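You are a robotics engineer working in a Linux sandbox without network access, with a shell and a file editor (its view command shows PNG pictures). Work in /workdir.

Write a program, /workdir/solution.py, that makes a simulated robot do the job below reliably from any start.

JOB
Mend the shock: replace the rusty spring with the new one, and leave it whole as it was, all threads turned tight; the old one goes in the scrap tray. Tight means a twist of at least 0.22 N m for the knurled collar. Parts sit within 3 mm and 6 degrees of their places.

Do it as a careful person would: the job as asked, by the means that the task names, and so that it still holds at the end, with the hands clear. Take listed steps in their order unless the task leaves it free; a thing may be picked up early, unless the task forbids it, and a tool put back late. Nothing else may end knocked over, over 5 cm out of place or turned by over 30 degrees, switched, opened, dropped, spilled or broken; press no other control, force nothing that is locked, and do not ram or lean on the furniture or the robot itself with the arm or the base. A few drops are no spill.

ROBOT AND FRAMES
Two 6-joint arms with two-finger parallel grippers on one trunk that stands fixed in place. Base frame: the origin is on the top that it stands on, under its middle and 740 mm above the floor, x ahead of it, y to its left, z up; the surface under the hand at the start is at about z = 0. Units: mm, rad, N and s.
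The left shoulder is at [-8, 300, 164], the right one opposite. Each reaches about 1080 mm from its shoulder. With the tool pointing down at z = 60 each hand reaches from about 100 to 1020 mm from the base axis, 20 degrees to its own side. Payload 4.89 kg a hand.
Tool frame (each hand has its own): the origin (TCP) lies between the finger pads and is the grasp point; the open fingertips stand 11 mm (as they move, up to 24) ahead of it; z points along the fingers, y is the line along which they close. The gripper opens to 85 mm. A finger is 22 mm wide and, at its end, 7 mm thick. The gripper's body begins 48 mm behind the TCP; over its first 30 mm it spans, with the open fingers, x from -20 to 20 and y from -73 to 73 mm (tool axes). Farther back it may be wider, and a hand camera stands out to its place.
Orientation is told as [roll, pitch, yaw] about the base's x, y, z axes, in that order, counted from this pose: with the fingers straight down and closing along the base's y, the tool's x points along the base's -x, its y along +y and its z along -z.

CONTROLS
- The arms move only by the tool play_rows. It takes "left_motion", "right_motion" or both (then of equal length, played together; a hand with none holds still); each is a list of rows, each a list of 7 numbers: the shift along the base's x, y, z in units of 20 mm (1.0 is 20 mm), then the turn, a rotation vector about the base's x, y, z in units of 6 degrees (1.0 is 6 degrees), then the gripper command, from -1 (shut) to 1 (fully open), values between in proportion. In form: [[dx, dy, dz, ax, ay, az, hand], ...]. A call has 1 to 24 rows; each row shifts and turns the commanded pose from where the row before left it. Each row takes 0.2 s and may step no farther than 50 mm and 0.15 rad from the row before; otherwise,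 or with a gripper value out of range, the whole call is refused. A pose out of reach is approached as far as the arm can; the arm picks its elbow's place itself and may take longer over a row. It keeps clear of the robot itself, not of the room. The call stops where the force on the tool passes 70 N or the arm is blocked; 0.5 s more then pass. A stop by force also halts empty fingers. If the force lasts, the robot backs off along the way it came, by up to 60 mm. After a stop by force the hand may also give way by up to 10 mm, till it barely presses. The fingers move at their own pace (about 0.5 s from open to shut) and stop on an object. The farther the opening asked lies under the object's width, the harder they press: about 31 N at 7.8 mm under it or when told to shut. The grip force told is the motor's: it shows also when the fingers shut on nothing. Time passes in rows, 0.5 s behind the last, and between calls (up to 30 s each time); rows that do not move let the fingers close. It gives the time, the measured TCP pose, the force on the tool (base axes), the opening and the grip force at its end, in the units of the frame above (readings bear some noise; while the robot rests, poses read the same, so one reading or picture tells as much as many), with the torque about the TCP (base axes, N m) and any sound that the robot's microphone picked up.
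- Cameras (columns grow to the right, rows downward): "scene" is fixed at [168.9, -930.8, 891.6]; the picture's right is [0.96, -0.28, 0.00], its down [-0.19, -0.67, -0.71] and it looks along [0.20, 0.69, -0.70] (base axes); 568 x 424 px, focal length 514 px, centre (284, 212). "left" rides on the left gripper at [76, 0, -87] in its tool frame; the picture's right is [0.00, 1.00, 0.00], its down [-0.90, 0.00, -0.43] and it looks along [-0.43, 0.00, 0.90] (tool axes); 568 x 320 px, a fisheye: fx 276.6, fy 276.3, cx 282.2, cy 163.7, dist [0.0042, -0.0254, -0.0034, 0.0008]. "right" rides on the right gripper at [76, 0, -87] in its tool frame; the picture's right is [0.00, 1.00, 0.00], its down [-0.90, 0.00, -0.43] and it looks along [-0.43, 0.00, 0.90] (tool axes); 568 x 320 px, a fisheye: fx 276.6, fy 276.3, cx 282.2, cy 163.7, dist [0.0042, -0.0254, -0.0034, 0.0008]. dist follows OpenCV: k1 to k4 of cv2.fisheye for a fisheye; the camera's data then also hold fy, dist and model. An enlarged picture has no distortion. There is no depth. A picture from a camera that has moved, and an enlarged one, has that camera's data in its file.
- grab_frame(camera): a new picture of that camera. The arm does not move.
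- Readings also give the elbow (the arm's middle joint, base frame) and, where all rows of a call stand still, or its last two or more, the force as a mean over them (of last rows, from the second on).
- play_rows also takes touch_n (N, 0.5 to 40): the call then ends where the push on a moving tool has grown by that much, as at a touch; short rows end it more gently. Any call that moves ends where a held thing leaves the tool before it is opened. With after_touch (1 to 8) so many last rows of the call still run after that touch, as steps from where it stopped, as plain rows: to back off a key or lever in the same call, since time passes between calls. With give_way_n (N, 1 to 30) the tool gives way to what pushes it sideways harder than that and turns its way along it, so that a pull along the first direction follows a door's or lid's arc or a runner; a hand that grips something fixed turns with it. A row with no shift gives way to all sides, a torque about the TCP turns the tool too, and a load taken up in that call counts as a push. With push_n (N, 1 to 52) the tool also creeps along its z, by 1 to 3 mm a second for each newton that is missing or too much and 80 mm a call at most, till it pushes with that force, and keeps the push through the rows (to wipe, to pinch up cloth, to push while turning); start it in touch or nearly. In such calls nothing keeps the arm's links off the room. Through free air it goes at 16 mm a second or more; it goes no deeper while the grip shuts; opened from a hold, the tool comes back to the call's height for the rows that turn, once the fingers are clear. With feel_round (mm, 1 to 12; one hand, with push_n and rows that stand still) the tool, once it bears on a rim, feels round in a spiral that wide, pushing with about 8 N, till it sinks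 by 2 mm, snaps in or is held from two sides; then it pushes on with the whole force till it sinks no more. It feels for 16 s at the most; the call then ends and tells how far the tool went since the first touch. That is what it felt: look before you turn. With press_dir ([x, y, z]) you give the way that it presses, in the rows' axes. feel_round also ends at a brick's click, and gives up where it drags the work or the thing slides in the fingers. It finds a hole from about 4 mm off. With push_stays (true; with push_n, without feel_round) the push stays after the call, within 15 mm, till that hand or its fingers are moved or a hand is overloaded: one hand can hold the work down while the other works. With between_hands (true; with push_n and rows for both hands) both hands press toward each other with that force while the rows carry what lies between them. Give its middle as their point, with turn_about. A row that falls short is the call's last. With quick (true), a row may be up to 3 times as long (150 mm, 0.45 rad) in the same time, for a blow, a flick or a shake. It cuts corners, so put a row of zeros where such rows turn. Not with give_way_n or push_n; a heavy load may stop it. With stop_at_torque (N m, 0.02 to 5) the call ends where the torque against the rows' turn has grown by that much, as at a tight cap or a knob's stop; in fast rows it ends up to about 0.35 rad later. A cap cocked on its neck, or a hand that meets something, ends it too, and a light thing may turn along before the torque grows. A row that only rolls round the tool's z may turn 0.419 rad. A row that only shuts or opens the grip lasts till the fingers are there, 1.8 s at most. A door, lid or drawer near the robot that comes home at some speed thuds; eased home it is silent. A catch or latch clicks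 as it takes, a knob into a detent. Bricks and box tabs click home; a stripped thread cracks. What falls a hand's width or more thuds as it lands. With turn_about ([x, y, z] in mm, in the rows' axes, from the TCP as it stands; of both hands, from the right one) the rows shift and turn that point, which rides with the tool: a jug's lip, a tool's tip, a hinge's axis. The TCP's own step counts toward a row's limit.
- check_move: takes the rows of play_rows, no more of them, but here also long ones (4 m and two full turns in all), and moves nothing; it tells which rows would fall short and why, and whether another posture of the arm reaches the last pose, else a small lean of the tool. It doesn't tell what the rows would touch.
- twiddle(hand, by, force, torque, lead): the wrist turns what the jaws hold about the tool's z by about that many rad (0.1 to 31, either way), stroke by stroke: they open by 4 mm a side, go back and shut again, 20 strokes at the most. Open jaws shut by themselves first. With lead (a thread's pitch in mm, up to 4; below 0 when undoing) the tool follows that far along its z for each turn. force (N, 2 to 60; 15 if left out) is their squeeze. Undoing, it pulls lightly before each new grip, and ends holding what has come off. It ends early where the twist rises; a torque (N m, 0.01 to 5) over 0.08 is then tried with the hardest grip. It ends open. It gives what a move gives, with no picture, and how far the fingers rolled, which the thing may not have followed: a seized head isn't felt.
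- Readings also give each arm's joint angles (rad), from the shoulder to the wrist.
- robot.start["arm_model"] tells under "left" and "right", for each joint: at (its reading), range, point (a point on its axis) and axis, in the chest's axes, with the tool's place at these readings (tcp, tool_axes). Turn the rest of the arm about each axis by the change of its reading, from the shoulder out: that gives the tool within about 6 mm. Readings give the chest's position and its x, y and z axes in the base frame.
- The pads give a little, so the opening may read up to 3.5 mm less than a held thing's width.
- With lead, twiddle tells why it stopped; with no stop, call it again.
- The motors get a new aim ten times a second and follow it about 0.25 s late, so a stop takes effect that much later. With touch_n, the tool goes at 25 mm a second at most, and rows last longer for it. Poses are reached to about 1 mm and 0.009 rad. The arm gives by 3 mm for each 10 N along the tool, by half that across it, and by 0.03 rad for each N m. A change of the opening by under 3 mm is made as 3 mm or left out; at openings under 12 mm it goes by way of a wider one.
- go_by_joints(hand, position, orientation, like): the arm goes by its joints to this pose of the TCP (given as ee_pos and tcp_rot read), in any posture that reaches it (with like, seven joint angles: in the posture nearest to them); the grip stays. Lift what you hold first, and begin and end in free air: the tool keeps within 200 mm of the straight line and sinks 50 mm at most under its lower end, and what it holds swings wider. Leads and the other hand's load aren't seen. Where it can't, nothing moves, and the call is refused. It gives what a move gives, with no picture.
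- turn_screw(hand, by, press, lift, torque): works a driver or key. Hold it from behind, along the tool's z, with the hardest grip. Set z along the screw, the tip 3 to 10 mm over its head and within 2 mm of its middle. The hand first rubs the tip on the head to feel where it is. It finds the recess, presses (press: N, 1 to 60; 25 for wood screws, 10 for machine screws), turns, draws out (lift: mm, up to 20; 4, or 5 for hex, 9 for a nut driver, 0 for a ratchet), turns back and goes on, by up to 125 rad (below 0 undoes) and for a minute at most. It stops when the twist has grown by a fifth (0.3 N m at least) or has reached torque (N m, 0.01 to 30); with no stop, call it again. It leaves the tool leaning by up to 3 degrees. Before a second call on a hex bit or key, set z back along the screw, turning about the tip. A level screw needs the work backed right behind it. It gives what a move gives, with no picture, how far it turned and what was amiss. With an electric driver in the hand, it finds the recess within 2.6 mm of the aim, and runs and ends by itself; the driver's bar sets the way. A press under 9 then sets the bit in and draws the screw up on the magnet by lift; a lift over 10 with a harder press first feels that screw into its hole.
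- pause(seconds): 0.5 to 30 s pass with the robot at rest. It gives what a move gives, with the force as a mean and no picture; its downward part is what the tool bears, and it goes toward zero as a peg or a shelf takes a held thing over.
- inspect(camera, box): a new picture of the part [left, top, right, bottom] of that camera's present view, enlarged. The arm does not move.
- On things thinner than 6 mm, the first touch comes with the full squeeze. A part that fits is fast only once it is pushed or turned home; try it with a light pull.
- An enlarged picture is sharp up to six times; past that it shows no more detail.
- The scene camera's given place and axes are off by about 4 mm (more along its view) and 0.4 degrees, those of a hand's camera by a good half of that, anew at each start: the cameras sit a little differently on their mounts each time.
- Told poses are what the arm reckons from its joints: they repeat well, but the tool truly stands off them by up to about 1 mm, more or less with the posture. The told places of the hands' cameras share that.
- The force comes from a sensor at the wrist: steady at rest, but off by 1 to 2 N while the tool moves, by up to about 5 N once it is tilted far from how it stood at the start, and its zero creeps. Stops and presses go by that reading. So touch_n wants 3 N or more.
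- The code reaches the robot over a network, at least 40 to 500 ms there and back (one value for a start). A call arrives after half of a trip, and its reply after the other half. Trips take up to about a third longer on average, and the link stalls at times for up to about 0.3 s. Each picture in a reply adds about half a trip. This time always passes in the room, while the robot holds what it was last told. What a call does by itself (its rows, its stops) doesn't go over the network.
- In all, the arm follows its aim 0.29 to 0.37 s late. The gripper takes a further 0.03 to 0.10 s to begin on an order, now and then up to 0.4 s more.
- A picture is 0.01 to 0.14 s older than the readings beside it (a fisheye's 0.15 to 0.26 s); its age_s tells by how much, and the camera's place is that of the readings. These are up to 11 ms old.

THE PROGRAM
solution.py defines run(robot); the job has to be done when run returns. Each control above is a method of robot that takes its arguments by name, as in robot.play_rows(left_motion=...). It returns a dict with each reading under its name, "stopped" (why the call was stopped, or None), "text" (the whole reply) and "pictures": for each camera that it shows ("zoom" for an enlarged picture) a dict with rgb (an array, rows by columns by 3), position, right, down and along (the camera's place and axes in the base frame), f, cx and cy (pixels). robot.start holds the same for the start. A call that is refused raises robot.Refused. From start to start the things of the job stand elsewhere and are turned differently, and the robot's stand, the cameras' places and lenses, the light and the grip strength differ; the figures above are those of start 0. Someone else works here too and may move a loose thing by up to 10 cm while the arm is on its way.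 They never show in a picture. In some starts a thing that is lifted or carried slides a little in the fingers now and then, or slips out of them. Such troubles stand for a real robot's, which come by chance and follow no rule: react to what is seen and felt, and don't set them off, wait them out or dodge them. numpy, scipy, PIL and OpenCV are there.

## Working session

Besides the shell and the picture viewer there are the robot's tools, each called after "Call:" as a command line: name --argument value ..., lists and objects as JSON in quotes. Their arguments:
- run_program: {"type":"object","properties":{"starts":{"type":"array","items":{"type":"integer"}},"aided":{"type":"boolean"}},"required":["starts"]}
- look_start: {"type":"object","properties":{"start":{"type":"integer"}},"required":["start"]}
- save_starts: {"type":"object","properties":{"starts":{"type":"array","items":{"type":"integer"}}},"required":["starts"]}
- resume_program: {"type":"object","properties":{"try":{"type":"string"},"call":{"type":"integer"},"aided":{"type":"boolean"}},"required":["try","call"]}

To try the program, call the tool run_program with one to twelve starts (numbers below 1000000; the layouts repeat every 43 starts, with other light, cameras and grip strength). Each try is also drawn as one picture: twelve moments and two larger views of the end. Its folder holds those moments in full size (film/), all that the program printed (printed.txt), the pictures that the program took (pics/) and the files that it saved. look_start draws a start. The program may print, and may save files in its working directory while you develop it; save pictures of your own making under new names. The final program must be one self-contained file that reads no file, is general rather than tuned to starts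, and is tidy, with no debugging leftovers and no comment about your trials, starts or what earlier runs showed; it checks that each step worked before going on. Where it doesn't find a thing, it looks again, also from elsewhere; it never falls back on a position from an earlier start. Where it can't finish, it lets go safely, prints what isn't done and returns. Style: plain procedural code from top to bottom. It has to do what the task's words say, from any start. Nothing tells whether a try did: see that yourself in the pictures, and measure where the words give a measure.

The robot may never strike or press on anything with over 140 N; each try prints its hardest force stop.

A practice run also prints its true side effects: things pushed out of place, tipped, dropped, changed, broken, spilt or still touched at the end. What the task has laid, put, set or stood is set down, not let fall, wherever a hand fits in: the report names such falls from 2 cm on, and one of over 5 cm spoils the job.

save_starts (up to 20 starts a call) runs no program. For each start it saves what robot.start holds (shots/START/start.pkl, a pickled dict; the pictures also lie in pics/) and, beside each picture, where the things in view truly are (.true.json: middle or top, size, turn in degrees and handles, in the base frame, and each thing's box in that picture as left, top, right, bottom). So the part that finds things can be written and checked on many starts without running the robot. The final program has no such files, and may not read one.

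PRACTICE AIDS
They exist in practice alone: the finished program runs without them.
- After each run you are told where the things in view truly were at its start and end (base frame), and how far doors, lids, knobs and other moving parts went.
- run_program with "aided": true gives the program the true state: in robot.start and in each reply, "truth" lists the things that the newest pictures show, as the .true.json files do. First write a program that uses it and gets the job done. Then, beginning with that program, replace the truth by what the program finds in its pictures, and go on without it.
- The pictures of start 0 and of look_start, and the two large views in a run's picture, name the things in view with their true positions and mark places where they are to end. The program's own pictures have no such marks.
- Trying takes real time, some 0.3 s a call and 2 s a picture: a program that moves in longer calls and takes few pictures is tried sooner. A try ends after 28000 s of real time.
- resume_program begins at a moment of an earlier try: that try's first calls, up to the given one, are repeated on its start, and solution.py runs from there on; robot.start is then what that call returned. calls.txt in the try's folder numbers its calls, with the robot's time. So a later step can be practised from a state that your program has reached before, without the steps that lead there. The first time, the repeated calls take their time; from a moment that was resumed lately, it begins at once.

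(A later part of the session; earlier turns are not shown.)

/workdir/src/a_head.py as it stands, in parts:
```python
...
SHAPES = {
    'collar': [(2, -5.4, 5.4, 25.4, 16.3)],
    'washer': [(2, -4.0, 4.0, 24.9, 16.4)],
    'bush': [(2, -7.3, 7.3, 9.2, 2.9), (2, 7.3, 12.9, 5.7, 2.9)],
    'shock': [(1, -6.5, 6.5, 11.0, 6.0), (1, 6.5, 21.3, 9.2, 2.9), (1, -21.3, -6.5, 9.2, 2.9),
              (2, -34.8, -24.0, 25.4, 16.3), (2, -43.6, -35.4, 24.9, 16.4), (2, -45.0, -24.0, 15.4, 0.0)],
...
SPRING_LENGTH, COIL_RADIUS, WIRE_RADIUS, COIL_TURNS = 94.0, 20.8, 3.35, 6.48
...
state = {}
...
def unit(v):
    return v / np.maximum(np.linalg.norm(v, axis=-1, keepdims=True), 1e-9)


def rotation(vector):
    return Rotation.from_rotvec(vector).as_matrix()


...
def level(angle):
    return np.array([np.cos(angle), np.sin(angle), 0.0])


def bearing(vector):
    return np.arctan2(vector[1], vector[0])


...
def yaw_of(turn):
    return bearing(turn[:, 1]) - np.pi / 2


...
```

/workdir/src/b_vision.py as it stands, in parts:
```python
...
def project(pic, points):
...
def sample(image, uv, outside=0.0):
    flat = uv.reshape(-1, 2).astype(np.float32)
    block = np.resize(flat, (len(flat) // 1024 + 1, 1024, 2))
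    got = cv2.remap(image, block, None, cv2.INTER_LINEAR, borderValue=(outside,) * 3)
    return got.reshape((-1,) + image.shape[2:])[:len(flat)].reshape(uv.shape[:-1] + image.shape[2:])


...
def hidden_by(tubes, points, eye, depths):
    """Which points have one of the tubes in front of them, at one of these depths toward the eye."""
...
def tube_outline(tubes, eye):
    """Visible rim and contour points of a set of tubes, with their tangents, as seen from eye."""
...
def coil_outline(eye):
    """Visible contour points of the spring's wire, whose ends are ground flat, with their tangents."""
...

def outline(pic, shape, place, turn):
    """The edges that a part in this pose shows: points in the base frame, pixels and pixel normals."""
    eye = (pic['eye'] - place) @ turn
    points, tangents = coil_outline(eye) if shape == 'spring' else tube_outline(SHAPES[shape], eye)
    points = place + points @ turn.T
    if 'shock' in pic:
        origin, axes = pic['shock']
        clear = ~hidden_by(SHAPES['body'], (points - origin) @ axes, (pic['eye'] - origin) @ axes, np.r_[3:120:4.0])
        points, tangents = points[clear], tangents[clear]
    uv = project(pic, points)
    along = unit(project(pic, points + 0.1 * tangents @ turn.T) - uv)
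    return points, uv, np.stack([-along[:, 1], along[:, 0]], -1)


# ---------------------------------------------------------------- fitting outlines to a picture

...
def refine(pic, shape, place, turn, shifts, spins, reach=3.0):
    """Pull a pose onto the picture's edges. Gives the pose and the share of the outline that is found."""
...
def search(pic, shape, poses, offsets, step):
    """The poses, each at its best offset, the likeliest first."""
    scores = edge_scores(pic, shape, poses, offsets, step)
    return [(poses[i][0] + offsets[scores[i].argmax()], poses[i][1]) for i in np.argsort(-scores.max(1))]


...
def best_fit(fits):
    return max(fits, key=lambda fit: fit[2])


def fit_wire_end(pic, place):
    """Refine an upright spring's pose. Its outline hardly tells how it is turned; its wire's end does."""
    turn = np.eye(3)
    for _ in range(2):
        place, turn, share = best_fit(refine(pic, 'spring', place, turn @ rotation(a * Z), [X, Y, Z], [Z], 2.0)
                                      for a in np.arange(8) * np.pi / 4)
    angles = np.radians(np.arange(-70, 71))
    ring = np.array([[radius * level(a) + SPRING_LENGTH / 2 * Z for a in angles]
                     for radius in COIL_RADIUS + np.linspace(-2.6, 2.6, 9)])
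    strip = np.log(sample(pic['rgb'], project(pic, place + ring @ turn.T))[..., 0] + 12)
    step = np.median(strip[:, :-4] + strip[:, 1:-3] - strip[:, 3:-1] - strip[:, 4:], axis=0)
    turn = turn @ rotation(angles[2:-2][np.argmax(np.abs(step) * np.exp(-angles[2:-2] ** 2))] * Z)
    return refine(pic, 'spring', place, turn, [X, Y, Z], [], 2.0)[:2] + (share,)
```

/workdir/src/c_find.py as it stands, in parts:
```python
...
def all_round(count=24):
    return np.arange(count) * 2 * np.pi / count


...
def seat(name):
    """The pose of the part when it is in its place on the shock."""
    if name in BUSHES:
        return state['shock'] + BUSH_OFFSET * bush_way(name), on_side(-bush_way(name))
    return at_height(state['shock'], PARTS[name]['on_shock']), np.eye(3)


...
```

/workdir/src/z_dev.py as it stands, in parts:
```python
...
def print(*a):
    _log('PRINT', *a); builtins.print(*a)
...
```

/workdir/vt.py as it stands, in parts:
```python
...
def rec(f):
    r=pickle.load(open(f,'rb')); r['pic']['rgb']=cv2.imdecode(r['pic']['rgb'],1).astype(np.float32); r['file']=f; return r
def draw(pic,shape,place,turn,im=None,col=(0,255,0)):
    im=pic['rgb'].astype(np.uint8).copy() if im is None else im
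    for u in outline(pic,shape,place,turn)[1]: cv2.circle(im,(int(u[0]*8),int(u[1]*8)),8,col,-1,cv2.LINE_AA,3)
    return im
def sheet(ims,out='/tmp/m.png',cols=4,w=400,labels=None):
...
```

```bash
cd /workdir && cat src/d_steps.py
```

```text
# ---------------------------------------------------------------- holding and setting down

def over_shock(hand):
    return apart(tcp(hand), state['shock']) < 12


def reach_down(hand, place, turn, opening, depth):
    """Bring the open fingers down round a thing, feeling for a touch over the last stretch."""
    above = place + depth * Z
    if apart(aim(hand), place) > 25 or aim(hand)[2] > above[2] + 100:
        state['opening'][hand] = opening
    travel(hand, above + 25 * Z, turn)
    if abs(jaw_gap(hand) - opening) > 3:
        jaws(hand, opening)
    settle(hand, above, turn)
    if go(hand, place, step=2.0, touch_n=5):
        if tcp(hand)[2] > place[2] + 6:
            raise Trouble('the fingers met something on their way down')
        place = at_height(place, tcp(hand)[2] + 2)
    settle(hand, place, turn)


def grip(hand, name):
    jaws(hand, 0)
    if abs(jaw_gap(hand) - PARTS[name]['width']) > 3.5:
        raise Trouble(f'the fingers missed the {name}')


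def note_hold(hand, name, middle, attitude):
    """Note that the hand holds the part, which has this pose."""
    turn = tool_axes(hand)
    offset, attitude = (middle - tcp(hand)) @ turn, turn.T @ attitude
    state['held'][hand], state['lies'][name] = name, None
    state['in hand'] = offset if abs(attitude[1, 2]) > 0.7 else offset * [1, 0, 1], attitude


def held_pose(hand):
    offset, attitude = state['in hand']
    return tcp(hand) + tool_axes(hand) @ offset, tool_axes(hand) @ attitude


def check_hold(hand):
    """See how the part sits in the fingers now; it may have slid or swung. False if it is not seen."""
    name, (middle, attitude) = state['held'][hand], held_pose(hand)
    shape, (across, between, along) = PARTS[name]['shape'], tool_axes(hand).T
    pivot = tcp(hand) + 16 * along
    pic = close_view(hand, (pivot + middle) / 2, {'bush': 26, 'spring': 50}.get(shape, 38))
    best = refine(pic, shape, middle, attitude, [across, between, along], [between], 2.0)
    if best[2] < 0.7:
        others = {'bush': [np.eye(3), DOWN], 'spring': [rotation(a * Z) for a in all_round(6)]}.get(shape, [np.eye(3)])
        poses = [(pivot + swing @ (middle - pivot), swing @ attitude @ other)
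                 for a in np.radians(np.arange(-36, 37, 6)) for swing in [rotation(a * between)] for other in others]
        for place, turn in search(pic, shape, poses, lattice(across, along, 12, 1.5), 1.5)[:5]:
            spins = [between] + [turn[:, 2]] * (shape == 'spring')
            fit = refine(pic, shape, place, turn, [across, between, along], spins, 2.0)
            if fit[2] > best[2] + 0.07:
                best = fit
    if best[2] > 0.38:
        note_hold(hand, name, *best[:2])
    return best[2] > 0.38


def resting_pitch(name):
    """The pitch of the hand at which the held part is the right way up: a bush lies, the others stand."""
    x, y, z = state['in hand'][1][:, 2]
    return 0.0 if abs(y) > 0.7 else wrap(2 * (np.arctan2(z, x) if name in BUSHES else -np.arctan2(x, z))) / 2


def leave(hand):
    """Note that the held part now rests where it is."""
    name = state['held'][hand]
    state['lies'][name], state['held'][hand] = held_pose(hand), None
    state['last seen'][name] = state['lies'][name][0]


def release(hand):
    opening = PARTS[state['held'][hand]]['opening']
    leave(hand)
    jaws(hand, opening)
    go(hand, aim(hand) + 45 * Z, step=20)


def set_down(hand, spots, floor=0.0):
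    """Lower the held part, the right way up, onto one of the spots until it bears, and let go."""
    name = state['held'][hand]
    part, spring = PARTS[name], PARTS[name]['shape'] == 'spring'
    for _ in range(1 + spring):
        check_hold(hand)
        pitch = np.clip(resting_pitch(name), -1.05 if spring else -0.62, 1.1)
        options = [(at_height(spot, floor + part['on_bench']) - turn @ state['in hand'][0], turn, cost)
                   for spot, cost in spots for turn in [facing(yaw, pitch) for yaw in all_round()]]
        _, place, turn = clearest([hand], name, options, part['opening'])
        travel(hand, place + 38 * Z, turn)
        spots = [(place + turn @ state['in hand'][0], 0.0)]
    if not (go(hand, place + 6 * Z, step=2.5, touch_n=4) or go(hand, place - 14 * Z, step=1.0, touch_n=4)):
        raise Trouble(f'the {name} met no support')
    if tcp(hand)[2] > place[2] + 12 + 25 * abs(resting_pitch(name) - pitch):
        state['bare'][apart(BENCH, place) < 40] = 0
        raise Trouble(f'the {name} met something on its way down')
    release(hand)


def lay_aside(hand):
    set_down(hand, free_spots(state['held'][hand]))


def draw_off(hand):
    """Take the held part up and clear; a bush that is in the eye comes out sideways first."""
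    name, middle = state['held'][hand], held_pose(hand)[0]
    if name in BUSHES and np.linalg.norm(middle - state['shock']) < 30:
        go(hand, aim(hand) + bush_way(name) * (BUSH_OFFSET + 20 - (middle - state['shock']) @ bush_way(name)), step=3)
    go(hand, aim(hand) + 12 * Z, step=4)
    go(hand, at_height(aim(hand), max(aim(hand)[2], HIGH if PARTS[name]['shape'] == 'spring' else LOW)), step=15)


def make_safe():
    """After a step has failed: set down what a hand holds, open the jaws and take the hands up."""
    for hand in sorted(state['at work']):
        for _ in range(4):
            try:
                if state['held'][hand]:
                    draw_off(hand)
                    lay_aside(hand)
                elif jaw_gap(hand) > 8 and state['opening'][hand] == 0:
                    jaws(hand, min(jaw_gap(hand) + 16, 85))
                go(hand, at_height(aim(hand), max(aim(hand)[2], LOW)), step=20)
                break
            except Trouble as trouble:
                print(f'While making safe: {trouble}.')
                state['failed'].append(state['chosen'])


# ---------------------------------------------------------------- taking parts from the bench

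def grasps(name, middle, attitude):
    """The poses (place, turn, cost) in which the part can be taken; one that is the wrong way up is taken aslant."""
    part, axis, options = PARTS[name], attitude[:, 2], []
    if upright(attitude) == (name in BUSHES):
        for yaw in all_round() if name in BUSHES else bearing(axis) + all_round(2):
            for pitch in {'bush': [0.96], 'spring': [-0.55, 0.55, 0.8, 1.05]}.get(part['shape'], [-0.55, 1.0]):
                turn = facing(yaw, pitch)
                if part['shape'] == 'spring':
                    place = middle + 20 * axis * np.sign(pitch * axis @ level(yaw)) - 12 * turn[:, 2]
                elif name in BUSHES:
                    place = middle + 14 * level(yaw) + (18 if axis[2] > 0 else 12.3) * Z
                else:
                    place = middle - turn @ [np.sign(pitch) * 6, 0, 18]
                options.append((place, turn, 10 * abs(pitch - 0.8)))
        return options
    tip = fingertip_reach(part['width'])
    for index, yaw in enumerate(bearing(axis) + all_round(4) if name in BUSHES else all_round()):
        endwise = name in BUSHES and index % 2
        target = middle + (2.8 if endwise else -5.5) * axis * (name in BUSHES) + (part['ahead'] - tip) * Z
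        for pitch in (0.0, 0.3, -0.3, 0.55, -0.55):
            turn = facing(yaw, pitch)
            place = target - turn @ [-7 * np.sign(pitch), 0, tip] + 4 * abs(np.sin(pitch)) * Z
            cost = 20 * endwise + (12 + 15 * abs(pitch) if pitch else 0)
            if name == 'new spring':
                cost += 12 * (abs(wrist_roll(MAIN, state['shock'], facing(spring_yaw(turn.T @ attitude)))) > 2.6)
            options.append((place, turn, cost))
    return options


def spring_yaw(attitude):
    """The yaw at which a spring that has this attitude in the hand is turned as the old one was."""
    return state['wire end'] - bearing(DOWN @ attitude[:, 0])


def take_from_bench(name, middle, attitude):
    part = PARTS[name]
    hand, place, turn = clearest(SIDE, name, grasps(name, middle, attitude), part['opening'])
    take_turn(hand)
    state['opening'][hand] = part['opening']
    travel(hand, place + 55 * Z, turn)
    pic = close_view(hand, middle, {'bush': 26, 'spring': 60}.get(part['shape'], 40))
    seen, _, share = refine(pic, part['shape'], middle, attitude, [X, Y], [], 4.0)
    if share < 0.3:
        raise Trouble(f'the {name} is no longer where it was')
    shift = (seen - middle) * (share > 0.6)
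    reach_down(hand, place + shift, turn, part['opening'], 24)
    grip(hand, name)
    note_hold(hand, name, middle + shift, attitude)
    go(hand, aim(hand) + 12 * Z, step=4)
    go(hand, aim(hand) + 45 * Z, step=15)
    return hand


# ---------------------------------------------------------------- taking parts from the shock

def seated(name):
    place, turn = where(name)
    middle, attitude = seat(name)
    return (np.linalg.norm(place - middle) < (6 if PARTS[name]['shape'] == 'spring' else 3.5)
            and abs(turn[:, 2] @ attitude[:, 2]) > 0.95)


def wind_back(height, roll):
    """With open jaws round the collar at this height, bring the wrist to this roll."""
    collar = PARTS['collar']
    place = at_height(state['shock'], height + collar['ahead'])
    turn = facing(middle_yaw(MAIN, place) + roll)
    if over_shock(MAIN) and aim(MAIN)[2] < place[2] + 10:
        jaws(MAIN, collar['opening'])
        spin(MAIN, swing_to(MAIN, place, turn))
        settle(MAIN, place, turn)
    else:
        reach_down(MAIN, place, turn, collar['opening'], 14)


def comes_away():
    """Try a light pull on what the jaws hold. If it stays, the hand goes back."""
    place, before = aim(MAIN), tcp(MAIN)[2]
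    go(MAIN, place + 4 * Z, step=2)
    if tcp(MAIN)[2] > before + 2.2:
        return True
    go(MAIN, place)
    return False


def unscrew_collar(height):
    """Turn the collar up its thread, stroke by stroke, until it comes away in the fingers."""
    top = PARTS['collar']['on_shock'] + THREAD_ANGLE * THREAD_LEAD + 0.4
    for _ in range(14):
        wind_back(height, -2.7)
        grip(MAIN, 'collar')
        spin(MAIN, 5.4, 5.4 * THREAD_LEAD)
        height = min(height + 5.4 * THREAD_LEAD, top)
        if height > top - 2.2 and comes_away():
            note_hold(MAIN, 'collar', tcp(MAIN) - PARTS['collar']['ahead'] * Z, np.eye(3))
            return
    raise Trouble('the collar does not come off')


def take_from_shock(name):
    part, (middle, attitude) = PARTS[name], where(name)
    take_turn(MAIN)
    if seated(name):
        middle = seat(name)[0]
    if name == 'collar' and middle[2] < 179:
        unscrew_collar(middle[2])
    else:
        place, yaw = middle + part['ahead'] * Z, state['shock yaw']
        if name in BUSHES:
            place, yaw = place + 5.8 * bush_way(name), bearing(-bush_way(name))
        if abs(wrist_roll(MAIN, place, facing(yaw))) > 2.85:
            yaw += np.pi
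        reach_down(MAIN, place, facing(yaw), part['opening'], 24 if name in BUSHES else 16)
        grip(MAIN, name)
        note_hold(MAIN, name, middle, attitude)
    draw_off(MAIN)
    return MAIN


def take(name):
    """Take the part from wherever it is. Gives the hand that holds it."""
    pose = state['lies'][name]
    if pose is None or not on_shock(pose[0]):
        pose = find(name)
    return take_from_shock(name) if on_shock(pose[0]) else take_from_bench(name, *pose)


def pick_up(name):
    """Get the part into the left hand with the fingers straight down, by way of a free spot if need be."""
    for _ in range(4):
        hand = take(name)
        if hand == MAIN and abs(resting_pitch(name)) < 0.15 and abs(state['in hand'][1][1, 2]) < 0.15:
            return
        lay_aside(hand)
    raise Trouble(f'the {name} could not be taken the right way up')


# ---------------------------------------------------------------- the steps: taking the shock apart

def make_room(_):
    stand_by(MAIN, 400)
    take_turn(MAIN)


def find_shock_and_tray(_):
    survey()
    state['tray'] = tray_in(state['views'])
    if state['tray'] is None:
        raise Trouble('the scrap tray was not found')
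    if not any(measure_shock(guess) for guess in shock_guesses()):
        raise Trouble('the shock was not found')
    for name in PARTS.keys() - {'new spring'}:
        state['lies'][name], state['last seen'][name] = seat(name), seat(name)[0]
    state['last seen']['new spring'] = next(iter(colour_guesses('new spring')), HIGH * Z)
    map_bench()


def remove(name):
    if on_shock(where(name)[0]):
        lay_aside(take(name))


def note_wire_end(name):
    pose = look_on_shock(name)
    if pose is not None:
        state['lies'][name], state['wire end'] = (seat(name)[0], pose[1]), bearing(pose[1][:, 0])


def in_tray(name):
    """Whether the part stands or lies on the floor of the tray."""
    place, turn = where(name)
    if on_shock(place):
        return False
    find_tray()
    inside = cv2.pointPolygonTest(state['tray'][1][:, :2].astype(np.float32), tuple(map(float, place[:2])), True)
    return inside > 16 and place[2] < (60 if upright(turn) else 36) and not 0.15 < abs(turn[2, 2]) < 0.97


def scrap(name):
    if not in_tray(name):
        pick_up(name)
        set_down(MAIN, [(find_tray(), 0.0)], TRAY_FLOOR)
        state['lies'][name] = look_for(name, state['last seen'][name], 22) or state['lies'][name]
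        if not in_tray(name):
            raise Trouble(f'the {name} is not in the tray')


def check_tray(name):
    forget(name)
    scrap(name)


# ---------------------------------------------------------------- the steps: putting the shock together

def carrying_pose(middle, yaw):
    """The tool pose at this yaw that puts the held part's middle here, the right way up."""
    pitch = resting_pitch(state['held'][MAIN])
    turn = facing(yaw, pitch if abs(pitch) > 0.025 else 0.0)
    return middle - turn @ state['in hand'][0], turn


def bring(name, middle, yaw, pitch, slide):
    """Carry the held part here, and see that it has not swung or slid in the fingers by more than this."""
    travel(MAIN, *carrying_pose(middle, yaw))
    if not check_hold(MAIN):
        raise Trouble(f'the {name} is not seen in the fingers')
    if abs(resting_pitch(name)) > pitch or not slide[0] < state['in hand'][0][2] - PARTS[name]['ahead'] < slide[1]:
        raise Trouble(f'the {name} has shifted too far in the fingers')


def slide_on(name, yaw, height):
    """Lower the held ring or spring over the shock's body until its middle rests at this height."""
    above = at_height(state['shock'], 216 + PARTS[name]['on_bench'])
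    bring(name, above, yaw, 0.15, (-7, 2 if name == 'new spring' else 7))
    settle(MAIN, *carrying_pose(above, yaw))
    end = aim(MAIN)[2] - above[2] + height
    for _ in range(8):
        free = force(MAIN)
        touched = aim(MAIN)[2] > end + 6 and go(MAIN, at_height(aim(MAIN), end + 5), step=3.0, touch_n=5)
        if not (touched or go(MAIN, at_height(aim(MAIN), end - 5), step=1.0, touch_n=4)):
            raise Trouble(f'the {name} met no seat')
        if tcp(MAIN)[2] < end + 2.5:
            return
        go(MAIN, aim(MAIN) - 2 * Z, rest=2)
        go(MAIN, aim(MAIN) + 4 * Z + 0.8 * unit((force(MAIN) - free) * [1, 1, 0]))
    raise Trouble(f'the {name} catches on its way down')


def check_seat(name):
    """The part was felt to reach its place; see that it has stayed there."""
    state['lies'][name] = look_on_shock(name) or seat(name)
    if not seated(name):
        raise Trouble(f'the {name} is not on its seat')


def fit_loose_part(name):
    if seated(name):
        return
    pick_up(name)
    yaw = spring_yaw(state['in hand'][1]) if name == 'new spring' else state['shock yaw']
    roll = np.clip(wrist_roll(MAIN, state['shock'], facing(yaw)), -2.9, 2.9)
    slide_on(name, middle_yaw(MAIN, state['shock']) + roll, PARTS[name]['on_shock'])
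    release(MAIN)
    check_seat(name)


def screw_stroke(angle, sink, rate):
    """Turn the collar down its thread. Gives the angle turned, and whether the twist rose."""
    before = wrist_roll(MAIN, *state['aim'][MAIN])
    stopped = spin(MAIN, -angle, -sink, rate, stop_at_torque=0.2)
    return before - wrist_roll(MAIN, *state['aim'][MAIN]), stopped


def screw_on_collar(name):
    home = PARTS[name]['on_shock']
    pick_up(name)
    slide_on(name, middle_yaw(MAIN, state['shock']) + 2.7, home + THREAD_ANGLE * THREAD_LEAD)
    leave(MAIN)
    go(MAIN, aim(MAIN) - 1.2 * Z)
    turned, _ = screw_stroke(5.4, 5.4 * THREAD_LEAD, 0.3)
    if comes_away():
        note_hold(MAIN, name, *held_pose(MAIN))
        raise Trouble('the collar did not catch the thread')
    for _ in range(11):
        left = max(THREAD_ANGLE - turned, 0)
        wind_back(home + left * THREAD_LEAD + 0.3, 2.7)
        grip(MAIN, name)
        angle = min(5.4, left - 1.5) if left > 3.5 else 5.4
        more, stopped = screw_stroke(angle, min(angle, left) * THREAD_LEAD, 0.4 if left > 3.5 else 0.1)
        turned += more
        if stopped and turned > THREAD_ANGLE - 5:
            break
    else:
        raise Trouble('the collar does not run down to the washer')
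    for torque in (TIGHT_TORQUE, TIGHT_TORQUE, 0.8 * TIGHT_TORQUE):
        wind_back(home + 0.3, 1.0)
        reply = command('twiddle', hand=MAIN, by=2.0, force=30, torque=torque, lead=1.5)
        state['aim'][MAIN], state['opening'][MAIN] = (tcp(MAIN), tool_axes(MAIN)), jaw_gap(MAIN)
        if 'rose to the torque asked' in reply['text']:
            go(MAIN, at_height(state['shock'], LOW), facing(yaw_of(tool_axes(MAIN))), step=20)
            check_seat(name)
            return
    raise Trouble('the collar does not come tight')


def push_bush_in(name):
    if seated(name):
        return
    pick_up(name)
    home, out = seat(name)[0], bush_way(name)
    yaw = bearing(out * np.sign(state['in hand'][1][0, 2]))
    bring(name, home + 14 * out + 45 * Z, yaw, 0.25, (-8, 5))
    place, turn = carrying_pose(home, yaw)
    if (turn @ state['in hand'][1][:, 2]) @ out > -0.95 or not 1.5 < (place + 17 * turn[:, 2] - home) @ out < 14:
        raise Trouble(f'the {name} has shifted too far in the fingers')
    go(MAIN, place + 14 * out + 45 * Z, turn)
    go(MAIN, place + 14 * out, step=15)
    for aside, up in ((0, -0.7), (0, -2.1), (0, 0.7), (1.5, -0.7), (-1.5, -0.7), (0, -3.4), (0, 2.1)):
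        target = place + aside * np.cross(Z, out) + up * Z
        settle(MAIN, target + 9 * out, turn)
        go(MAIN, target - 4 * out, step=1.0, touch_n=11)
        if (tcp(MAIN) - target) @ out < 2.8:
            go(MAIN, aim(MAIN) - 3.5 * out, step=1.0)
            go(MAIN, aim(MAIN) + out * max((tcp(MAIN) - aim(MAIN)) @ out, 0))
            release(MAIN)
            check_seat(name)
            return
        go(MAIN, target + 9 * out, step=3)
    raise Trouble(f'the {name} does not go into the eye')


def squeeze_bushes_home(_):
    """Pinch both bushes end to end; their width together tells whether they are home."""
    for name in BUSHES:
        push_bush_in(name)
    place = state['shock'] + 14 * Z
    turn = min((facing(state['shock yaw'] + a) for a in (0, np.pi)), key=lambda t: abs(wrist_roll(MAIN, place, t)))
    reach_down(take_turn(MAIN), place, turn, 64, 22)
    jaws(MAIN, 0)
    if jaw_gap(MAIN) > BUSHES_WIDTH + 0.4:
        for side in (1, -1, 0):
            go(MAIN, place + 3 * side * bush_way(BUSHES[0]), step=1.5)
    width = jaw_gap(MAIN)
    jaws(MAIN, 64)
    popped = 'pop' in state['reply']['text']
    go(MAIN, at_height(place, LOW), step=20)
    if popped or abs(width - BUSHES_WIDTH) > 0.7:
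        for name in BUSHES:
            forget(name)
        raise Trouble(f'the bushes are not home: they measure {width:.1f} mm end to end')


def clear_hands(_):
    stand_by(take_turn(MAIN), 300)


# ---------------------------------------------------------------- the job

STEPS = [
    ('make room for the left arm', make_room, None),
    ('find the shock and the scrap tray', find_shock_and_tray, None),
    ('find the new spring', find, 'new spring'),
    ('pull out the first bush', remove, 'first bush'),
    ('pull out the second bush', remove, 'second bush'),
    ('take off the collar', remove, 'collar'),
    ('lift off the washer', remove, 'washer'),
    ('see how the rusty spring is turned', note_wire_end, 'rusty spring'),
    ('put the rusty spring in the scrap tray', scrap, 'rusty spring'),
    ('fit the new spring', fit_loose_part, 'new spring'),
    ('fit the washer', fit_loose_part, 'washer'),
    ('screw the collar tight', screw_on_collar, 'collar'),
    ('push in the first bush', push_bush_in, 'first bush'),
    ('push in the second bush', push_bush_in, 'second bush'),
    ('squeeze the bushes home', squeeze_bushes_home, None),
    ('see that the rusty spring is still in the tray', check_tray, 'rusty spring'),
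]


def begin(robot):
    start = robot.start
    chest, chest_axes = np.array(start['chest position']), np.array(start['chest axes'])
    state.update({'robot': robot, 'reply': start, 'aim': {}, 'opening': {}, 'held': {}, 'foot': {}, 'mount': {},
                  'lens': {}, 'lies': dict.fromkeys(PARTS), 'last seen': {}, 'at work': set(SIDE), 'wire end': 0.0,
                  'surveys': 0, 'sweeps': 0, 'failed': [], 'chosen': (MAIN, np.zeros(3), DOWN),
                  'open': np.full(BENCH.shape[:2], 500.0)})
    for hand in SIDE:
        state['aim'][hand] = (tcp(hand), tool_axes(hand))
        state['opening'][hand], state['held'][hand], state['mount'][hand] = 85, None, np.zeros(3)
        state['foot'][hand] = chest + np.array(start['arm_model'][hand]['point'][0]) @ chest_axes
        pic, turn = picture(hand, start['pictures'][hand]), tool_axes(hand)
        state['lens'][hand] = dict(pic, eye=(pic['eye'] - tcp(hand)) @ turn, axes=pic['axes'] @ turn)


def attempt(title, step, name):
    """Do a step. After a failure the hands let go safely, the part is looked for anew and the step begins again."""
    for _ in range(6):
        try:
            step(name)
            return True
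        except Trouble as trouble:
            print(f'Trying to {title}: {trouble}.')
            state['failed'].append(state['chosen'])
            if name:
                forget(name)
            make_safe()
    return False


def run(robot):
    begin(robot)
    for number, (title, step, name) in enumerate(STEPS):
        if not attempt(title, step, name):
            print('Not done: ' + '; '.join(entry[0] for entry in STEPS[number:]) + '.')
            break
    else:
        print('The shock is mended and the rusty spring is in the scrap tray.')
    attempt('take the hands clear', clear_hands, None)
```

```bash
cd /workdir && cat src/z_dev.py lg.sh vt.py
```

```text
# ======================= development logging (not part of the final program)
import sys, pickle, time, traceback, builtins, copy
_LOG = open('log.txt', 'w')
def _log(*a):
    _LOG.write(' '.join(str(x) for x in a) + '\n'); _LOG.flush()
def print(*a):
    _log('PRINT', *a); builtins.print(*a)
def _r(v, n=1): return np.round(np.asarray(v, float), n).tolist()
_N = [0]; _TRUTH = [None]
class _Proxy:
    def __init__(s, robot): s._r = robot; s.start = robot.start; s.Refused = robot.Refused
    def __getattr__(s, name):
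        f = getattr(s._r, name)
        def g(**kw):
            r = f(**kw); _N[0] += 1
            if r.get('truth') and r.get('pictures'): _TRUTH[0] = r['truth']
            if name in ('inspect', 'grab_frame'):
                _log('  #%d' % _N[0], name, kw.get('camera'))
            else:
                h = kw.get('hand') or ('left' if 'left_motion' in kw else 'right')
                ex = ' | '.join(l for l in r['text'].split('\n') if not l.startswith(('t:', 'left_', 'right_', 'chest', 'right joints', 'left joints', 'stops so far')))
                ex = ex.replace('the force on the tool changed by as much as was asked; the commanded pose now lies on the row\'s line, as far along as the tool got', 'TOUCH')
                _log('  #%d' % _N[0], r['t'], h[0], r[h + '_ee_pos'], r[h + '_tcp_rot'], 'F', r[h + '_wrist_force'], 'Tz', r[h + '_wrist_torque'][2], 'w', r[h + '_grip_width'], r[h + '_finger_force'], ex[:300])
            return r
        return g
def _true(name):
    key = {'collar': 'knurled collar', 'washer': 'nylon washer', 'first bush': 'eye bush', 'second bush': 'eye bush', 'shock': 'knurled collar'}.get(name, name)
    return [(t['centre'], t['yaw'], t['tilt']) for t in (_TRUTH[0] or []) if t['name'] == key]
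def _pose(p, t): return '%s ax %s ph %d' % (_r(p), _r(t[:, 2], 3), np.degrees(bearing(t[:, 0])))
def _wrap(name, after):
    f = globals()[name]
    def g(*a, **k):
        t0 = time.process_time(); out = f(*a, **k)
        try: _log('*', name, after(out, *a, **k), 'cpu %.1f' % (time.process_time() - t0))
        except Exception: _log('*', name, 'logfail', traceback.format_exc())
        return out
    globals()[name] = g
_SH = []
_refine = refine
def refine(*a, **k):
    out = _refine(*a, **k); _SH.append(round(out[2], 2))
    if sys._getframe(1).f_code.co_name == 'take_from_bench': _log('* precheck', _r(out[0] - a[2]), _sh())
    return out
def _sh():
    s = list(_SH)[-8:]; _SH.clear(); return s
_wrap('fit_shock', lambda o, *a: '%s %.2f %s' % (_pose(o[0], o[1]), o[2], _sh()))
_wrap('measure_shock', lambda o, *a: '%s shock %s yaw %.3f mount %s true %s' % (o, _r(state.get('shock', [0]), 2), state.get('shock yaw', 9), _r(state['mount'][MAIN], 2), _true('shock')))
_wrap('fit_resting', lambda o, pic, name, *a: sys._getframe(2).f_code.co_name + ' ' + '%s %s %.2f %s true %s' % (name, _pose(o[0], o[1]), o[2], _sh(), _true(name)))
_wrap('look_on_shock', lambda o, name, *a: '%s %s %s true %s' % (name, o and _pose(*o), _sh(), _true(name)))
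_wrap('check_hold', lambda o, h: '%s inhand %s world %s %s true %s' % (state['held'][h], _pose(*state['in hand']), _r(tcp(h) + tool_axes(h) @ state['in hand'][0]), _sh(), _true(state['held'][h])))
_wrap('tray_in', lambda o, v: '%s true %s' % (o is not None and _r(o[0]), _true('scrap tray')))
_wrap('shock_guesses', lambda o: _r(o))
_wrap('colour_guesses', lambda o, n: '%s %s' % (n, _r(o)))
_wrap('clearest', lambda o, hands, n, opts, opening, target=None: '%s %s %s yaw %d pitch %.2f crowd %.0f from %s' % (n, o[0], _r(o[1]), np.degrees(yaw_of(o[2])), np.arcsin(o[2][2, 0]), crowding(o[0], n, o[1], o[2], opening, target), sys._getframe(2).f_code.co_name))
_wrap('patch_guesses', lambda o, pic, n, p: '%s patch %s -> %s' % (n, _r(p), _r(o)))
def _dump_maps(o):
    pickle.dump({k: state[k] for k in ('bare', 'open', 'shock', 'tray', 'foot')}, open('maps.pkl', 'wb')); return ''
_wrap('map_bench', _dump_maps)
_close_view = close_view
def close_view(hand, target, half):
    pic = _close_view(hand, target, half)
    f = sys._getframe(1)
    loc = {k: v for k, v in f.f_locals.items() if isinstance(v, (str, int, float, np.ndarray))}
    rec = dict(caller=f.f_code.co_name, locals=loc, hand=hand, tcp=tcp(hand), axes=tool_axes(hand), truth=_TRUTH[0], gap=jaw_gap(hand),
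               pic=dict(pic, rgb=cv2.imencode('.png', pic['rgb'].astype(np.uint8))[1]),
               state={k: copy.deepcopy(state.get(k)) for k in ('shock', 'shock yaw', 'wire end', 'in hand', 'held', 'lies', 'tray', 'foot', 'mount')})
    pickle.dump(rec, open('view_%04d.pkl' % _N[0], 'wb'))
    return pic
_go = go
def go(hand, place, turn=None, **k):
    if apart(aim(hand), place) > 30 and min(aim(hand)[2], place[2]) < 250: _log('!!! LOW MOVE', _r(aim(hand)), _r(place), ''.join(traceback.format_stack(limit=4)))
    return _go(hand, place, turn, **k)
_attempt = attempt
def attempt(title, step, arguments):
    _log('STEP', title, 'call', _N[0], 't', state['reply']['t'])
    if DEV_SAVE:
        pickle.dump({k: v for k, v in state.items() if k not in ('robot', 'views', 'reply')}, open('state_%d.pkl' % _N[0], 'wb'))
    return _attempt(title, step, arguments)
_run = run
DEV_SAVE = False
def run(robot):
    try: _run(_Proxy(robot))
    except Exception:
        _log(traceback.format_exc()); raise
#!/bin/bash
# lg.sh RUNDIR [from-pattern] : compact log
grep -v '^  #' $1/log.txt | sed -n "/${2:-STEP}/,\$p" | sed 's/\[0\.[0-9]*, [0-9., ]*\] true/true/; s/ cpu [0-9.]*$//; s/\.0\([],)]\)/\1/g' | cut -c1-${3:-190}
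import pickle, glob, sys
exec(open('src/a_head.py').read()+open('src/b_vision.py').read()+open('src/c_find.py').read()+open('src/d_steps.py').read())
import json
from PIL import Image
state['mount']={'left':np.zeros(3),'right':np.zeros(3)}
def load(f,hand='left'):
    d=json.load(open(f.replace('.png','.json'))); d['rgb']=np.array(Image.open(f).convert('RGB')); return picture(hand,d)
def rec(f):
    r=pickle.load(open(f,'rb')); r['pic']['rgb']=cv2.imdecode(r['pic']['rgb'],1).astype(np.float32); r['file']=f; return r
def draw(pic,shape,place,turn,im=None,col=(0,255,0)):
    im=pic['rgb'].astype(np.uint8).copy() if im is None else im
    for u in outline(pic,shape,place,turn)[1]: cv2.circle(im,(int(u[0]*8),int(u[1]*8)),8,col,-1,cv2.LINE_AA,3)
    return im
def sheet(ims,out='/tmp/m.png',cols=4,w=400,labels=None):
    T=[]
    for i,im in enumerate(ims):
        t=cv2.resize(np.ascontiguousarray(np.asarray(im).astype(np.uint8)[::-1,::-1]),(w,w),interpolation=cv2.INTER_AREA)
        if labels: cv2.putText(t,labels[i],(2,12),0,0.42,(0,255,0),1,cv2.LINE_AA)
        T.append(t)
    while len(T)%cols: T.append(np.zeros_like(T[0]))
    Image.fromarray(np.vstack([np.hstack(T[i:i+cols]) for i in range(0,len(T),cols)])).save(out)
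```

```bash
cd /workdir && cat > /tmp/t1.py <<'EOF'
exec(open('vt.py').read())
L=[]
for f in sorted(glob.glob('runs/02[012]*/view_*.pkl')):
    r=rec(f)
    if r['caller']=='look_on_shock' and 'spring' in r['locals']['name']:
        L.append(r)
        tr=[(t['centre'],t['yaw']) for t in (r['truth'] or []) if t['name']==r['locals']['name']]
        print(f,r['locals']['name'],tr, np.degrees(yaw_of(r['axes'])).round())
sheet([r['pic']['rgb'] for r in L[:12]],cols=4,w=380,labels=[r['file'][5:] for r in L])
EOF
python3 /tmp/t1.py
```

```text
runs/020_start0/view_0140.pkl rusty spring [([350.0, -150.0, 104.0], -90.0)] -0.0
runs/020_start22/view_0144.pkl rusty spring [([350.0, -150.0, 104.0], -90.0)] -0.0
runs/021_start0/view_0154.pkl rusty spring [([350.0, -150.0, 104.0], -90.0)] -0.0
runs/021_start1/view_0142.pkl rusty spring [([350.0, -150.0, 104.0], -90.0)] -0.0
runs/021_start21/view_0145.pkl rusty spring [([350.0, -150.0, 104.0], -90.0)] -0.0
runs/021_start22/view_0147.pkl rusty spring [([350.0, -150.0, 104.0], -90.0)] 0.0
runs/021_start26/view_0141.pkl rusty spring [([350.0, 150.0, 104.0], -90.0)] 0.0
runs/021_start27/view_0151.pkl rusty spring [([200.0, -100.0, 104.0], -90.0)] -1.0
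runs/021_start35/view_0151.pkl rusty spring [([250.0, 50.0, 104.0], -90.0)] 0.0
runs/021_start37/view_0142.pkl rusty spring [([350.0, -150.0, 104.0], -90.0)] -0.0
runs/021_start39/view_0146.pkl rusty spring [([250.0, 50.0, 104.0], -90.0)] -0.0
runs/021_start4/view_0140.pkl rusty spring [([350.0, -50.0, 104.0], -90.0)] -0.0
runs/021_start6/view_0143.pkl rusty spring [([350.0, 150.0, 104.0], -90.0)] 0.0
runs/021_start8/view_0140.pkl rusty spring [([350.0, -150.0, 104.0], -90.0)] -0.0
runs/022_start0/view_0144.pkl rusty spring [([350.0, -150.0, 104.0], -90.0)] 0.0
runs/022_start0/view_0202.pkl new spring [([349.0, -149.0, 104.0], -155.0)] -0.0
runs/022_start22/view_0144.pkl rusty spring [([350.0, -150.0, 104.0], -90.0)] -0.0
runs/022_start22/view_0228.pkl new spring [([350.0, -151.0, 104.0], -92.0)] 0.0
runs/022_start27/view_0150.pkl rusty spring [([200.0, -100.0, 104.0], -90.0)] -0.0
runs/022_start27/view_0207.pkl new spring [([199.0, -100.0, 104.0], -160.0)] -0.0
```

View /tmp/m.png

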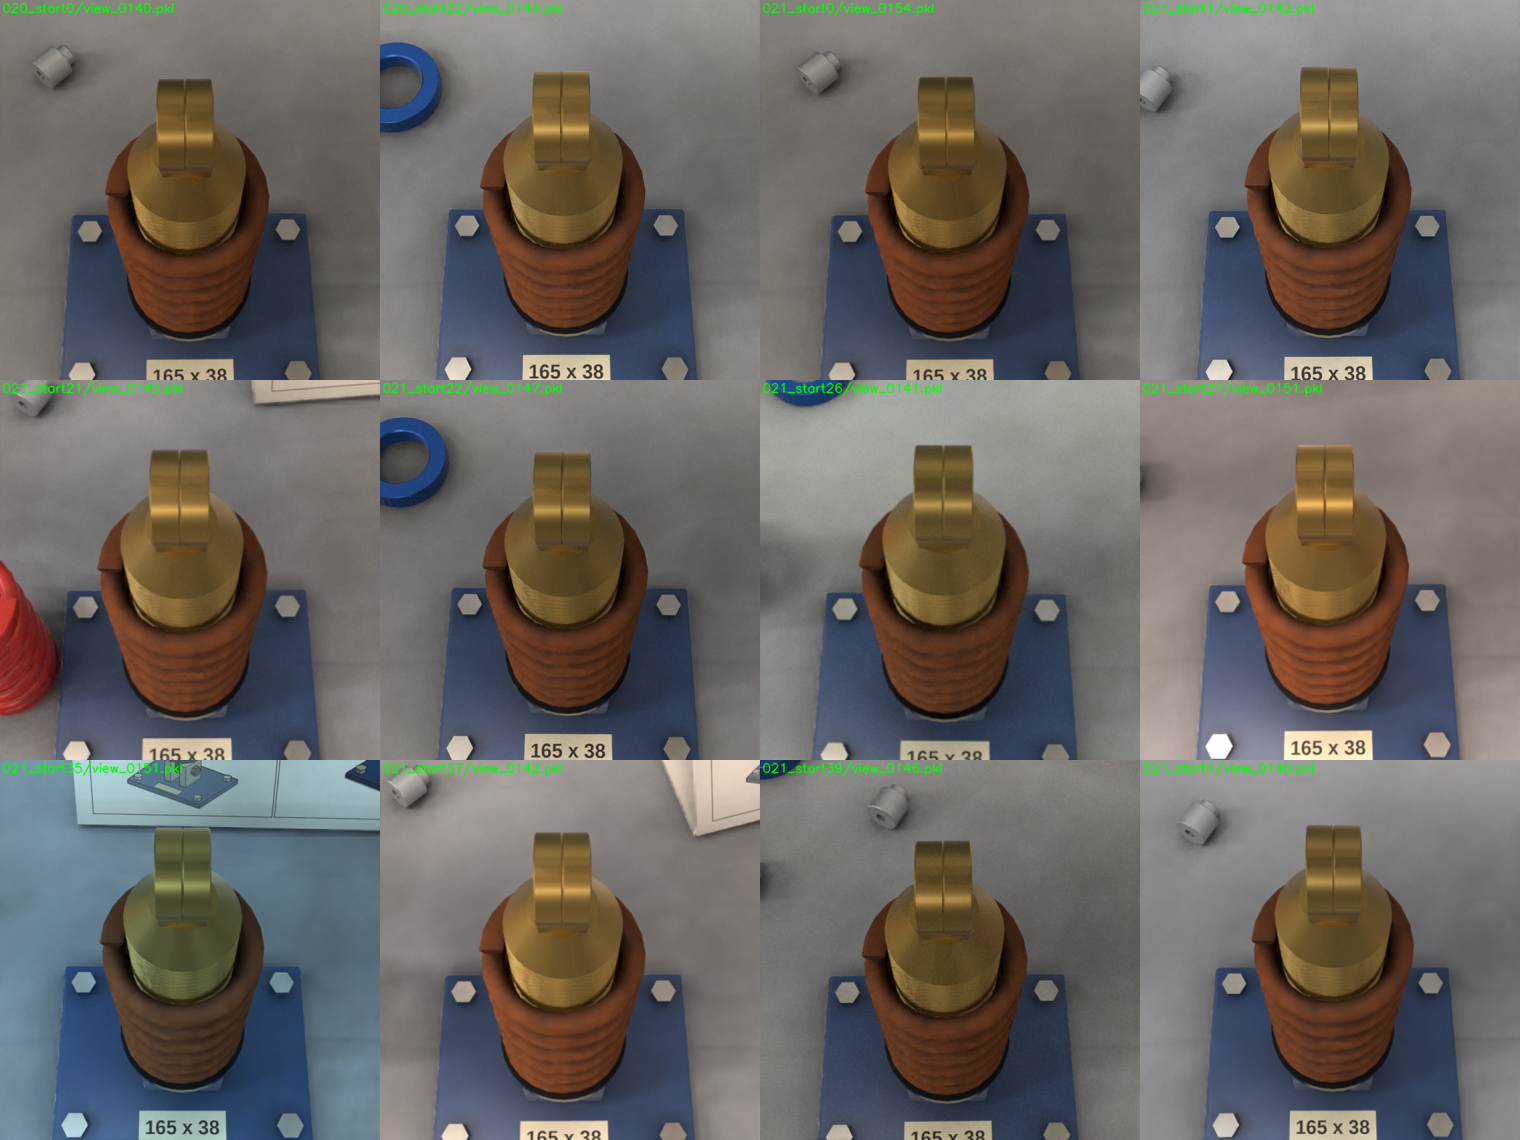

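```bash
cd /workdir && python3 - <<'EOF'
s=open('src/b_vision.py').read()
old=s[s.index("def outline(pic, shape, place, turn):"):s.index("# ---------------------------------------------------------------- fitting outlines")]
new='''def in_sight(pic, points):
    """Which points are not behind the shock's body, if the picture is one of the shock."""
    if 'shock' not in pic:
        return np.ones(len(points), bool)
    origin, axes = pic['shock']
    return ~hidden_by(SHAPES['body'], (points - origin) @ axes, (pic['eye'] - origin) @ axes, np.r_[3:120:4.0])


def outline(pic, shape, place, turn):
    """The edges that a part in this pose shows: points in the base frame, pixels and pixel normals."""
    eye = (pic['eye'] - place) @ turn
    points, tangents = coil_outline(eye) if shape == 'spring' else tube_outline(SHAPES[shape], eye)
    clear = in_sight(pic, place + points @ turn.T)
    points, tangents = place + points[clear] @ turn.T, tangents[clear] @ turn.T
    uv = project(pic, points)
    along = unit(project(pic, points + 0.1 * tangents) - uv)
    return points, uv, np.stack([-along[:, 1], along[:, 0]], -1)


'''
s=s.replace(old,new)
old=s[s.index("    ring = np.array([[radius"):s.index("    turn = turn @ rotation(angles[2:-2]")]
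new='''    ring = place + np.array([[radius * level(a) + SPRING_LENGTH / 2 * Z for a in angles]
                             for radius in COIL_RADIUS + np.linspace(-2.6, 2.6, 9)]) @ turn.T
    strip = np.log(sample(pic['rgb'], project(pic, ring))[..., 0] + 12)
    clear = cv2.erode(in_sight(pic, ring.reshape(-1, 3)).reshape(9, -1).astype(np.uint8), np.ones((5, 21)))
    step = np.median((strip[:, :-4] + strip[:, 1:-3] - strip[:, 3:-1] - strip[:, 4:]) * clear[:, 2:-2], axis=0)
'''
s=s.replace(old,new)
open('src/b_vision.py','w').write(s)
EOF
cat > /tmp/t2.py <<'EOF'
exec(open('vt.py').read())
ims=[];labs=[]
for f in sorted(glob.glob('runs/02[012]*/view_*.pkl')):
    r=rec(f)
    if r['caller']=='look_on_shock' and 'spring' in r['locals']['name']:
        name=r['locals']['name']; pic=r['pic']; state.update(r['state'])
        tr=[(t['centre'],t['yaw']+180) for t in (r['truth'] or []) if t['name']==name]
        middle,attitude=seat(name)
        pic['shock'] = state['shock'], rotation(state['shock yaw'] * Z)
        poses = [(middle, rotation(phase * Z) @ attitude) for phase in all_round(12)]
        offsets = np.arange(-2, 36)[:, None] * Z
        fits = [refine(pic, 'spring', *pose, [X, Y, Z], []) for pose in search(pic, 'spring', poses, offsets, 1.5)[:3]]
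        place, turn, share = fit_wire_end(pic, best_fit(fits)[0])
        print(f,name,tr,place.round(1),np.degrees(bearing(turn[:,0])).round(),round(share,2))
        ims.append(draw(pic,'spring',place,turn)); labs.append(f[5:])
sheet(ims[-8:],cols=4,w=380,labels=labs[-8:])
EOF
python3 /tmp/t2.py
```

```text
runs/020_start0/view_0140.pkl rusty spring [([350.0, -150.0, 104.0], 90.0)] [ 350.6 -152.2  103.9] 92.0 0.69
runs/020_start22/view_0144.pkl rusty spring [([350.0, -150.0, 104.0], 90.0)] [ 351.2 -150.5  105.3] 91.0 0.76
runs/021_start0/view_0154.pkl rusty spring [([350.0, -150.0, 104.0], 90.0)] [ 350.1 -151.6  105.1] 92.0 0.69
runs/021_start1/view_0142.pkl rusty spring [([350.0, -150.0, 104.0], 90.0)] [ 349.1 -149.7  104.8] 89.0 0.76
runs/021_start21/view_0145.pkl rusty spring [([350.0, -150.0, 104.0], 90.0)] [ 351. -150.  105.] 91.0 0.7
runs/021_start22/view_0147.pkl rusty spring [([350.0, -150.0, 104.0], 90.0)] [ 351.2 -150.6  104.9] 91.0 0.74
runs/021_start26/view_0141.pkl rusty spring [([350.0, 150.0, 104.0], 90.0)] [349.9 149.  104.5] 89.0 0.65
runs/021_start27/view_0151.pkl rusty spring [([200.0, -100.0, 104.0], 90.0)] [ 199.9 -100.1  104.8] 90.0 0.76
runs/021_start35/view_0151.pkl rusty spring [([250.0, 50.0, 104.0], 90.0)] [250.6  50.6 104.9] 91.0 0.72
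runs/021_start37/view_0142.pkl rusty spring [([350.0, -150.0, 104.0], 90.0)] [ 349.1 -149.2  105.9] 90.0 0.67
runs/021_start39/view_0146.pkl rusty spring [([250.0, 50.0, 104.0], 90.0)] [250.   49.2 105. ] 92.0 0.71
runs/021_start4/view_0140.pkl rusty spring [([350.0, -50.0, 104.0], 90.0)] [350.  -51.  105.4] 91.0 0.72
runs/021_start6/view_0143.pkl rusty spring [([350.0, 150.0, 104.0], 90.0)] [349.  150.2 104.7] 89.0 0.63
runs/021_start8/view_0140.pkl rusty spring [([350.0, -150.0, 104.0], 90.0)] [ 350.1 -148.8  105.4] 90.0 0.69
runs/022_start0/view_0144.pkl rusty spring [([350.0, -150.0, 104.0], 90.0)] [ 348.7 -151.4  101.6] -64.0 0.68
runs/022_start0/view_0202.pkl new spring [([349.0, -149.0, 104.0], 25.0)] [ 348.3 -150.2  107.1] 77.0 0.88
runs/022_start22/view_0144.pkl rusty spring [([350.0, -150.0, 104.0], 90.0)] [ 351.  -150.2  104.6] 90.0 0.74
runs/022_start22/view_0228.pkl new spring [([350.0, -151.0, 104.0], 88.0)] [ 350.5 -150.8  105.6] 87.0 0.88
runs/022_start27/view_0150.pkl rusty spring [([200.0, -100.0, 104.0], 90.0)] [200.3 -99.9 104.4] 90.0 0.77
runs/022_start27/view_0207.pkl new spring [([199.0, -100.0, 104.0], 20.0)] [198.7 -99.6 106.8] 85.0 0.84
```

```bash
cd /workdir && cat > /tmp/t3.py <<'EOF'
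exec(open('vt.py').read())
rows=[]
for f in sorted(glob.glob('runs/02[012]*/view_*.pkl')):
    r=rec(f)
    if r['caller']=='look_on_shock' and 'spring' in r['locals']['name']:
        name=r['locals']['name']; pic=r['pic']; state.update(r['state'])
        tr=[t['yaw']+180 for t in (r['truth'] or []) if t['name']==name]
        middle,attitude=seat(name)
        pic['shock'] = state['shock'], rotation(state['shock yaw'] * Z)
        out=[]
        for a in all_round(12):
            p,t,s=refine(pic,'spring',middle+1.2*Z,rotation(a*Z),[X,Y],[],2.0)
            out.append(round(s,2))
        print(f[5:],tr,out, np.argmax(out)*30)
EOF
python3 /tmp/t3.py
```

```text
020_start0/view_0140.pkl [90.0] [0.61, 0.64, 0.69, 0.71, 0.67, 0.6, 0.49, 0.55, 0.46, 0.58, 0.58, 0.55] 90
020_start22/view_0144.pkl [90.0] [0.65, 0.7, 0.73, 0.72, 0.68, 0.64, 0.53, 0.53, 0.45, 0.56, 0.57, 0.62] 60
021_start0/view_0154.pkl [90.0] [0.58, 0.6, 0.61, 0.67, 0.61, 0.57, 0.52, 0.57, 0.52, 0.47, 0.54, 0.61] 90
021_start1/view_0142.pkl [90.0] [0.61, 0.66, 0.67, 0.71, 0.68, 0.67, 0.53, 0.53, 0.55, 0.52, 0.44, 0.57] 90
021_start21/view_0145.pkl [90.0] [0.64, 0.65, 0.66, 0.66, 0.66, 0.63, 0.55, 0.55, 0.53, 0.52, 0.53, 0.61] 60
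021_start22/view_0147.pkl [90.0] [0.65, 0.68, 0.71, 0.73, 0.68, 0.6, 0.59, 0.54, 0.5, 0.54, 0.58, 0.67] 90
021_start26/view_0141.pkl [90.0] [0.57, 0.6, 0.6, 0.58, 0.55, 0.52, 0.51, 0.5, 0.5, 0.46, 0.51, 0.55] 30
021_start27/view_0151.pkl [90.0] [0.64, 0.71, 0.73, 0.73, 0.72, 0.69, 0.53, 0.54, 0.53, 0.48, 0.61, 0.61] 60
021_start35/view_0151.pkl [90.0] [0.65, 0.66, 0.7, 0.7, 0.7, 0.67, 0.5, 0.53, 0.53, 0.52, 0.59, 0.57] 60
021_start37/view_0142.pkl [90.0] [0.61, 0.64, 0.67, 0.68, 0.6, 0.54, 0.51, 0.51, 0.5, 0.51, 0.62, 0.64] 90
021_start39/view_0146.pkl [90.0] [0.63, 0.64, 0.65, 0.69, 0.66, 0.55, 0.55, 0.52, 0.51, 0.5, 0.56, 0.62] 90
021_start4/view_0140.pkl [90.0] [0.58, 0.62, 0.68, 0.7, 0.71, 0.59, 0.51, 0.53, 0.54, 0.49, 0.48, 0.54] 120
021_start6/view_0143.pkl [90.0] [0.61, 0.59, 0.6, 0.57, 0.52, 0.51, 0.49, 0.46, 0.44, 0.48, 0.53, 0.59] 0
021_start8/view_0140.pkl [90.0] [0.68, 0.67, 0.68, 0.71, 0.66, 0.6, 0.54, 0.51, 0.53, 0.55, 0.5, 0.68] 90
022_start0/view_0144.pkl [90.0] [0.61, 0.65, 0.63, 0.64, 0.72, 0.6, 0.52, 0.51, 0.55, 0.51, 0.47, 0.62] 120
022_start0/view_0202.pkl [25.0] [0.82, 0.77, 0.72, 0.72, 0.67, 0.74, 0.71, 0.63, 0.62, 0.66, 0.66, 0.79] 0
022_start22/view_0144.pkl [90.0] [0.69, 0.7, 0.71, 0.72, 0.75, 0.68, 0.59, 0.53, 0.55, 0.53, 0.57, 0.64] 120
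022_start22/view_0228.pkl [88.0] [0.79, 0.83, 0.86, 0.86, 0.77, 0.76, 0.8, 0.8, 0.71, 0.6, 0.63, 0.73] 60
022_start27/view_0150.pkl [90.0] [0.64, 0.68, 0.72, 0.74, 0.69, 0.56, 0.56, 0.53, 0.56, 0.58, 0.59, 0.58] 90
022_start27/view_0207.pkl [20.0] [0.85, 0.85, 0.84, 0.73, 0.7, 0.63, 0.68, 0.6, 0.63, 0.6, 0.81, 0.84] 0
```

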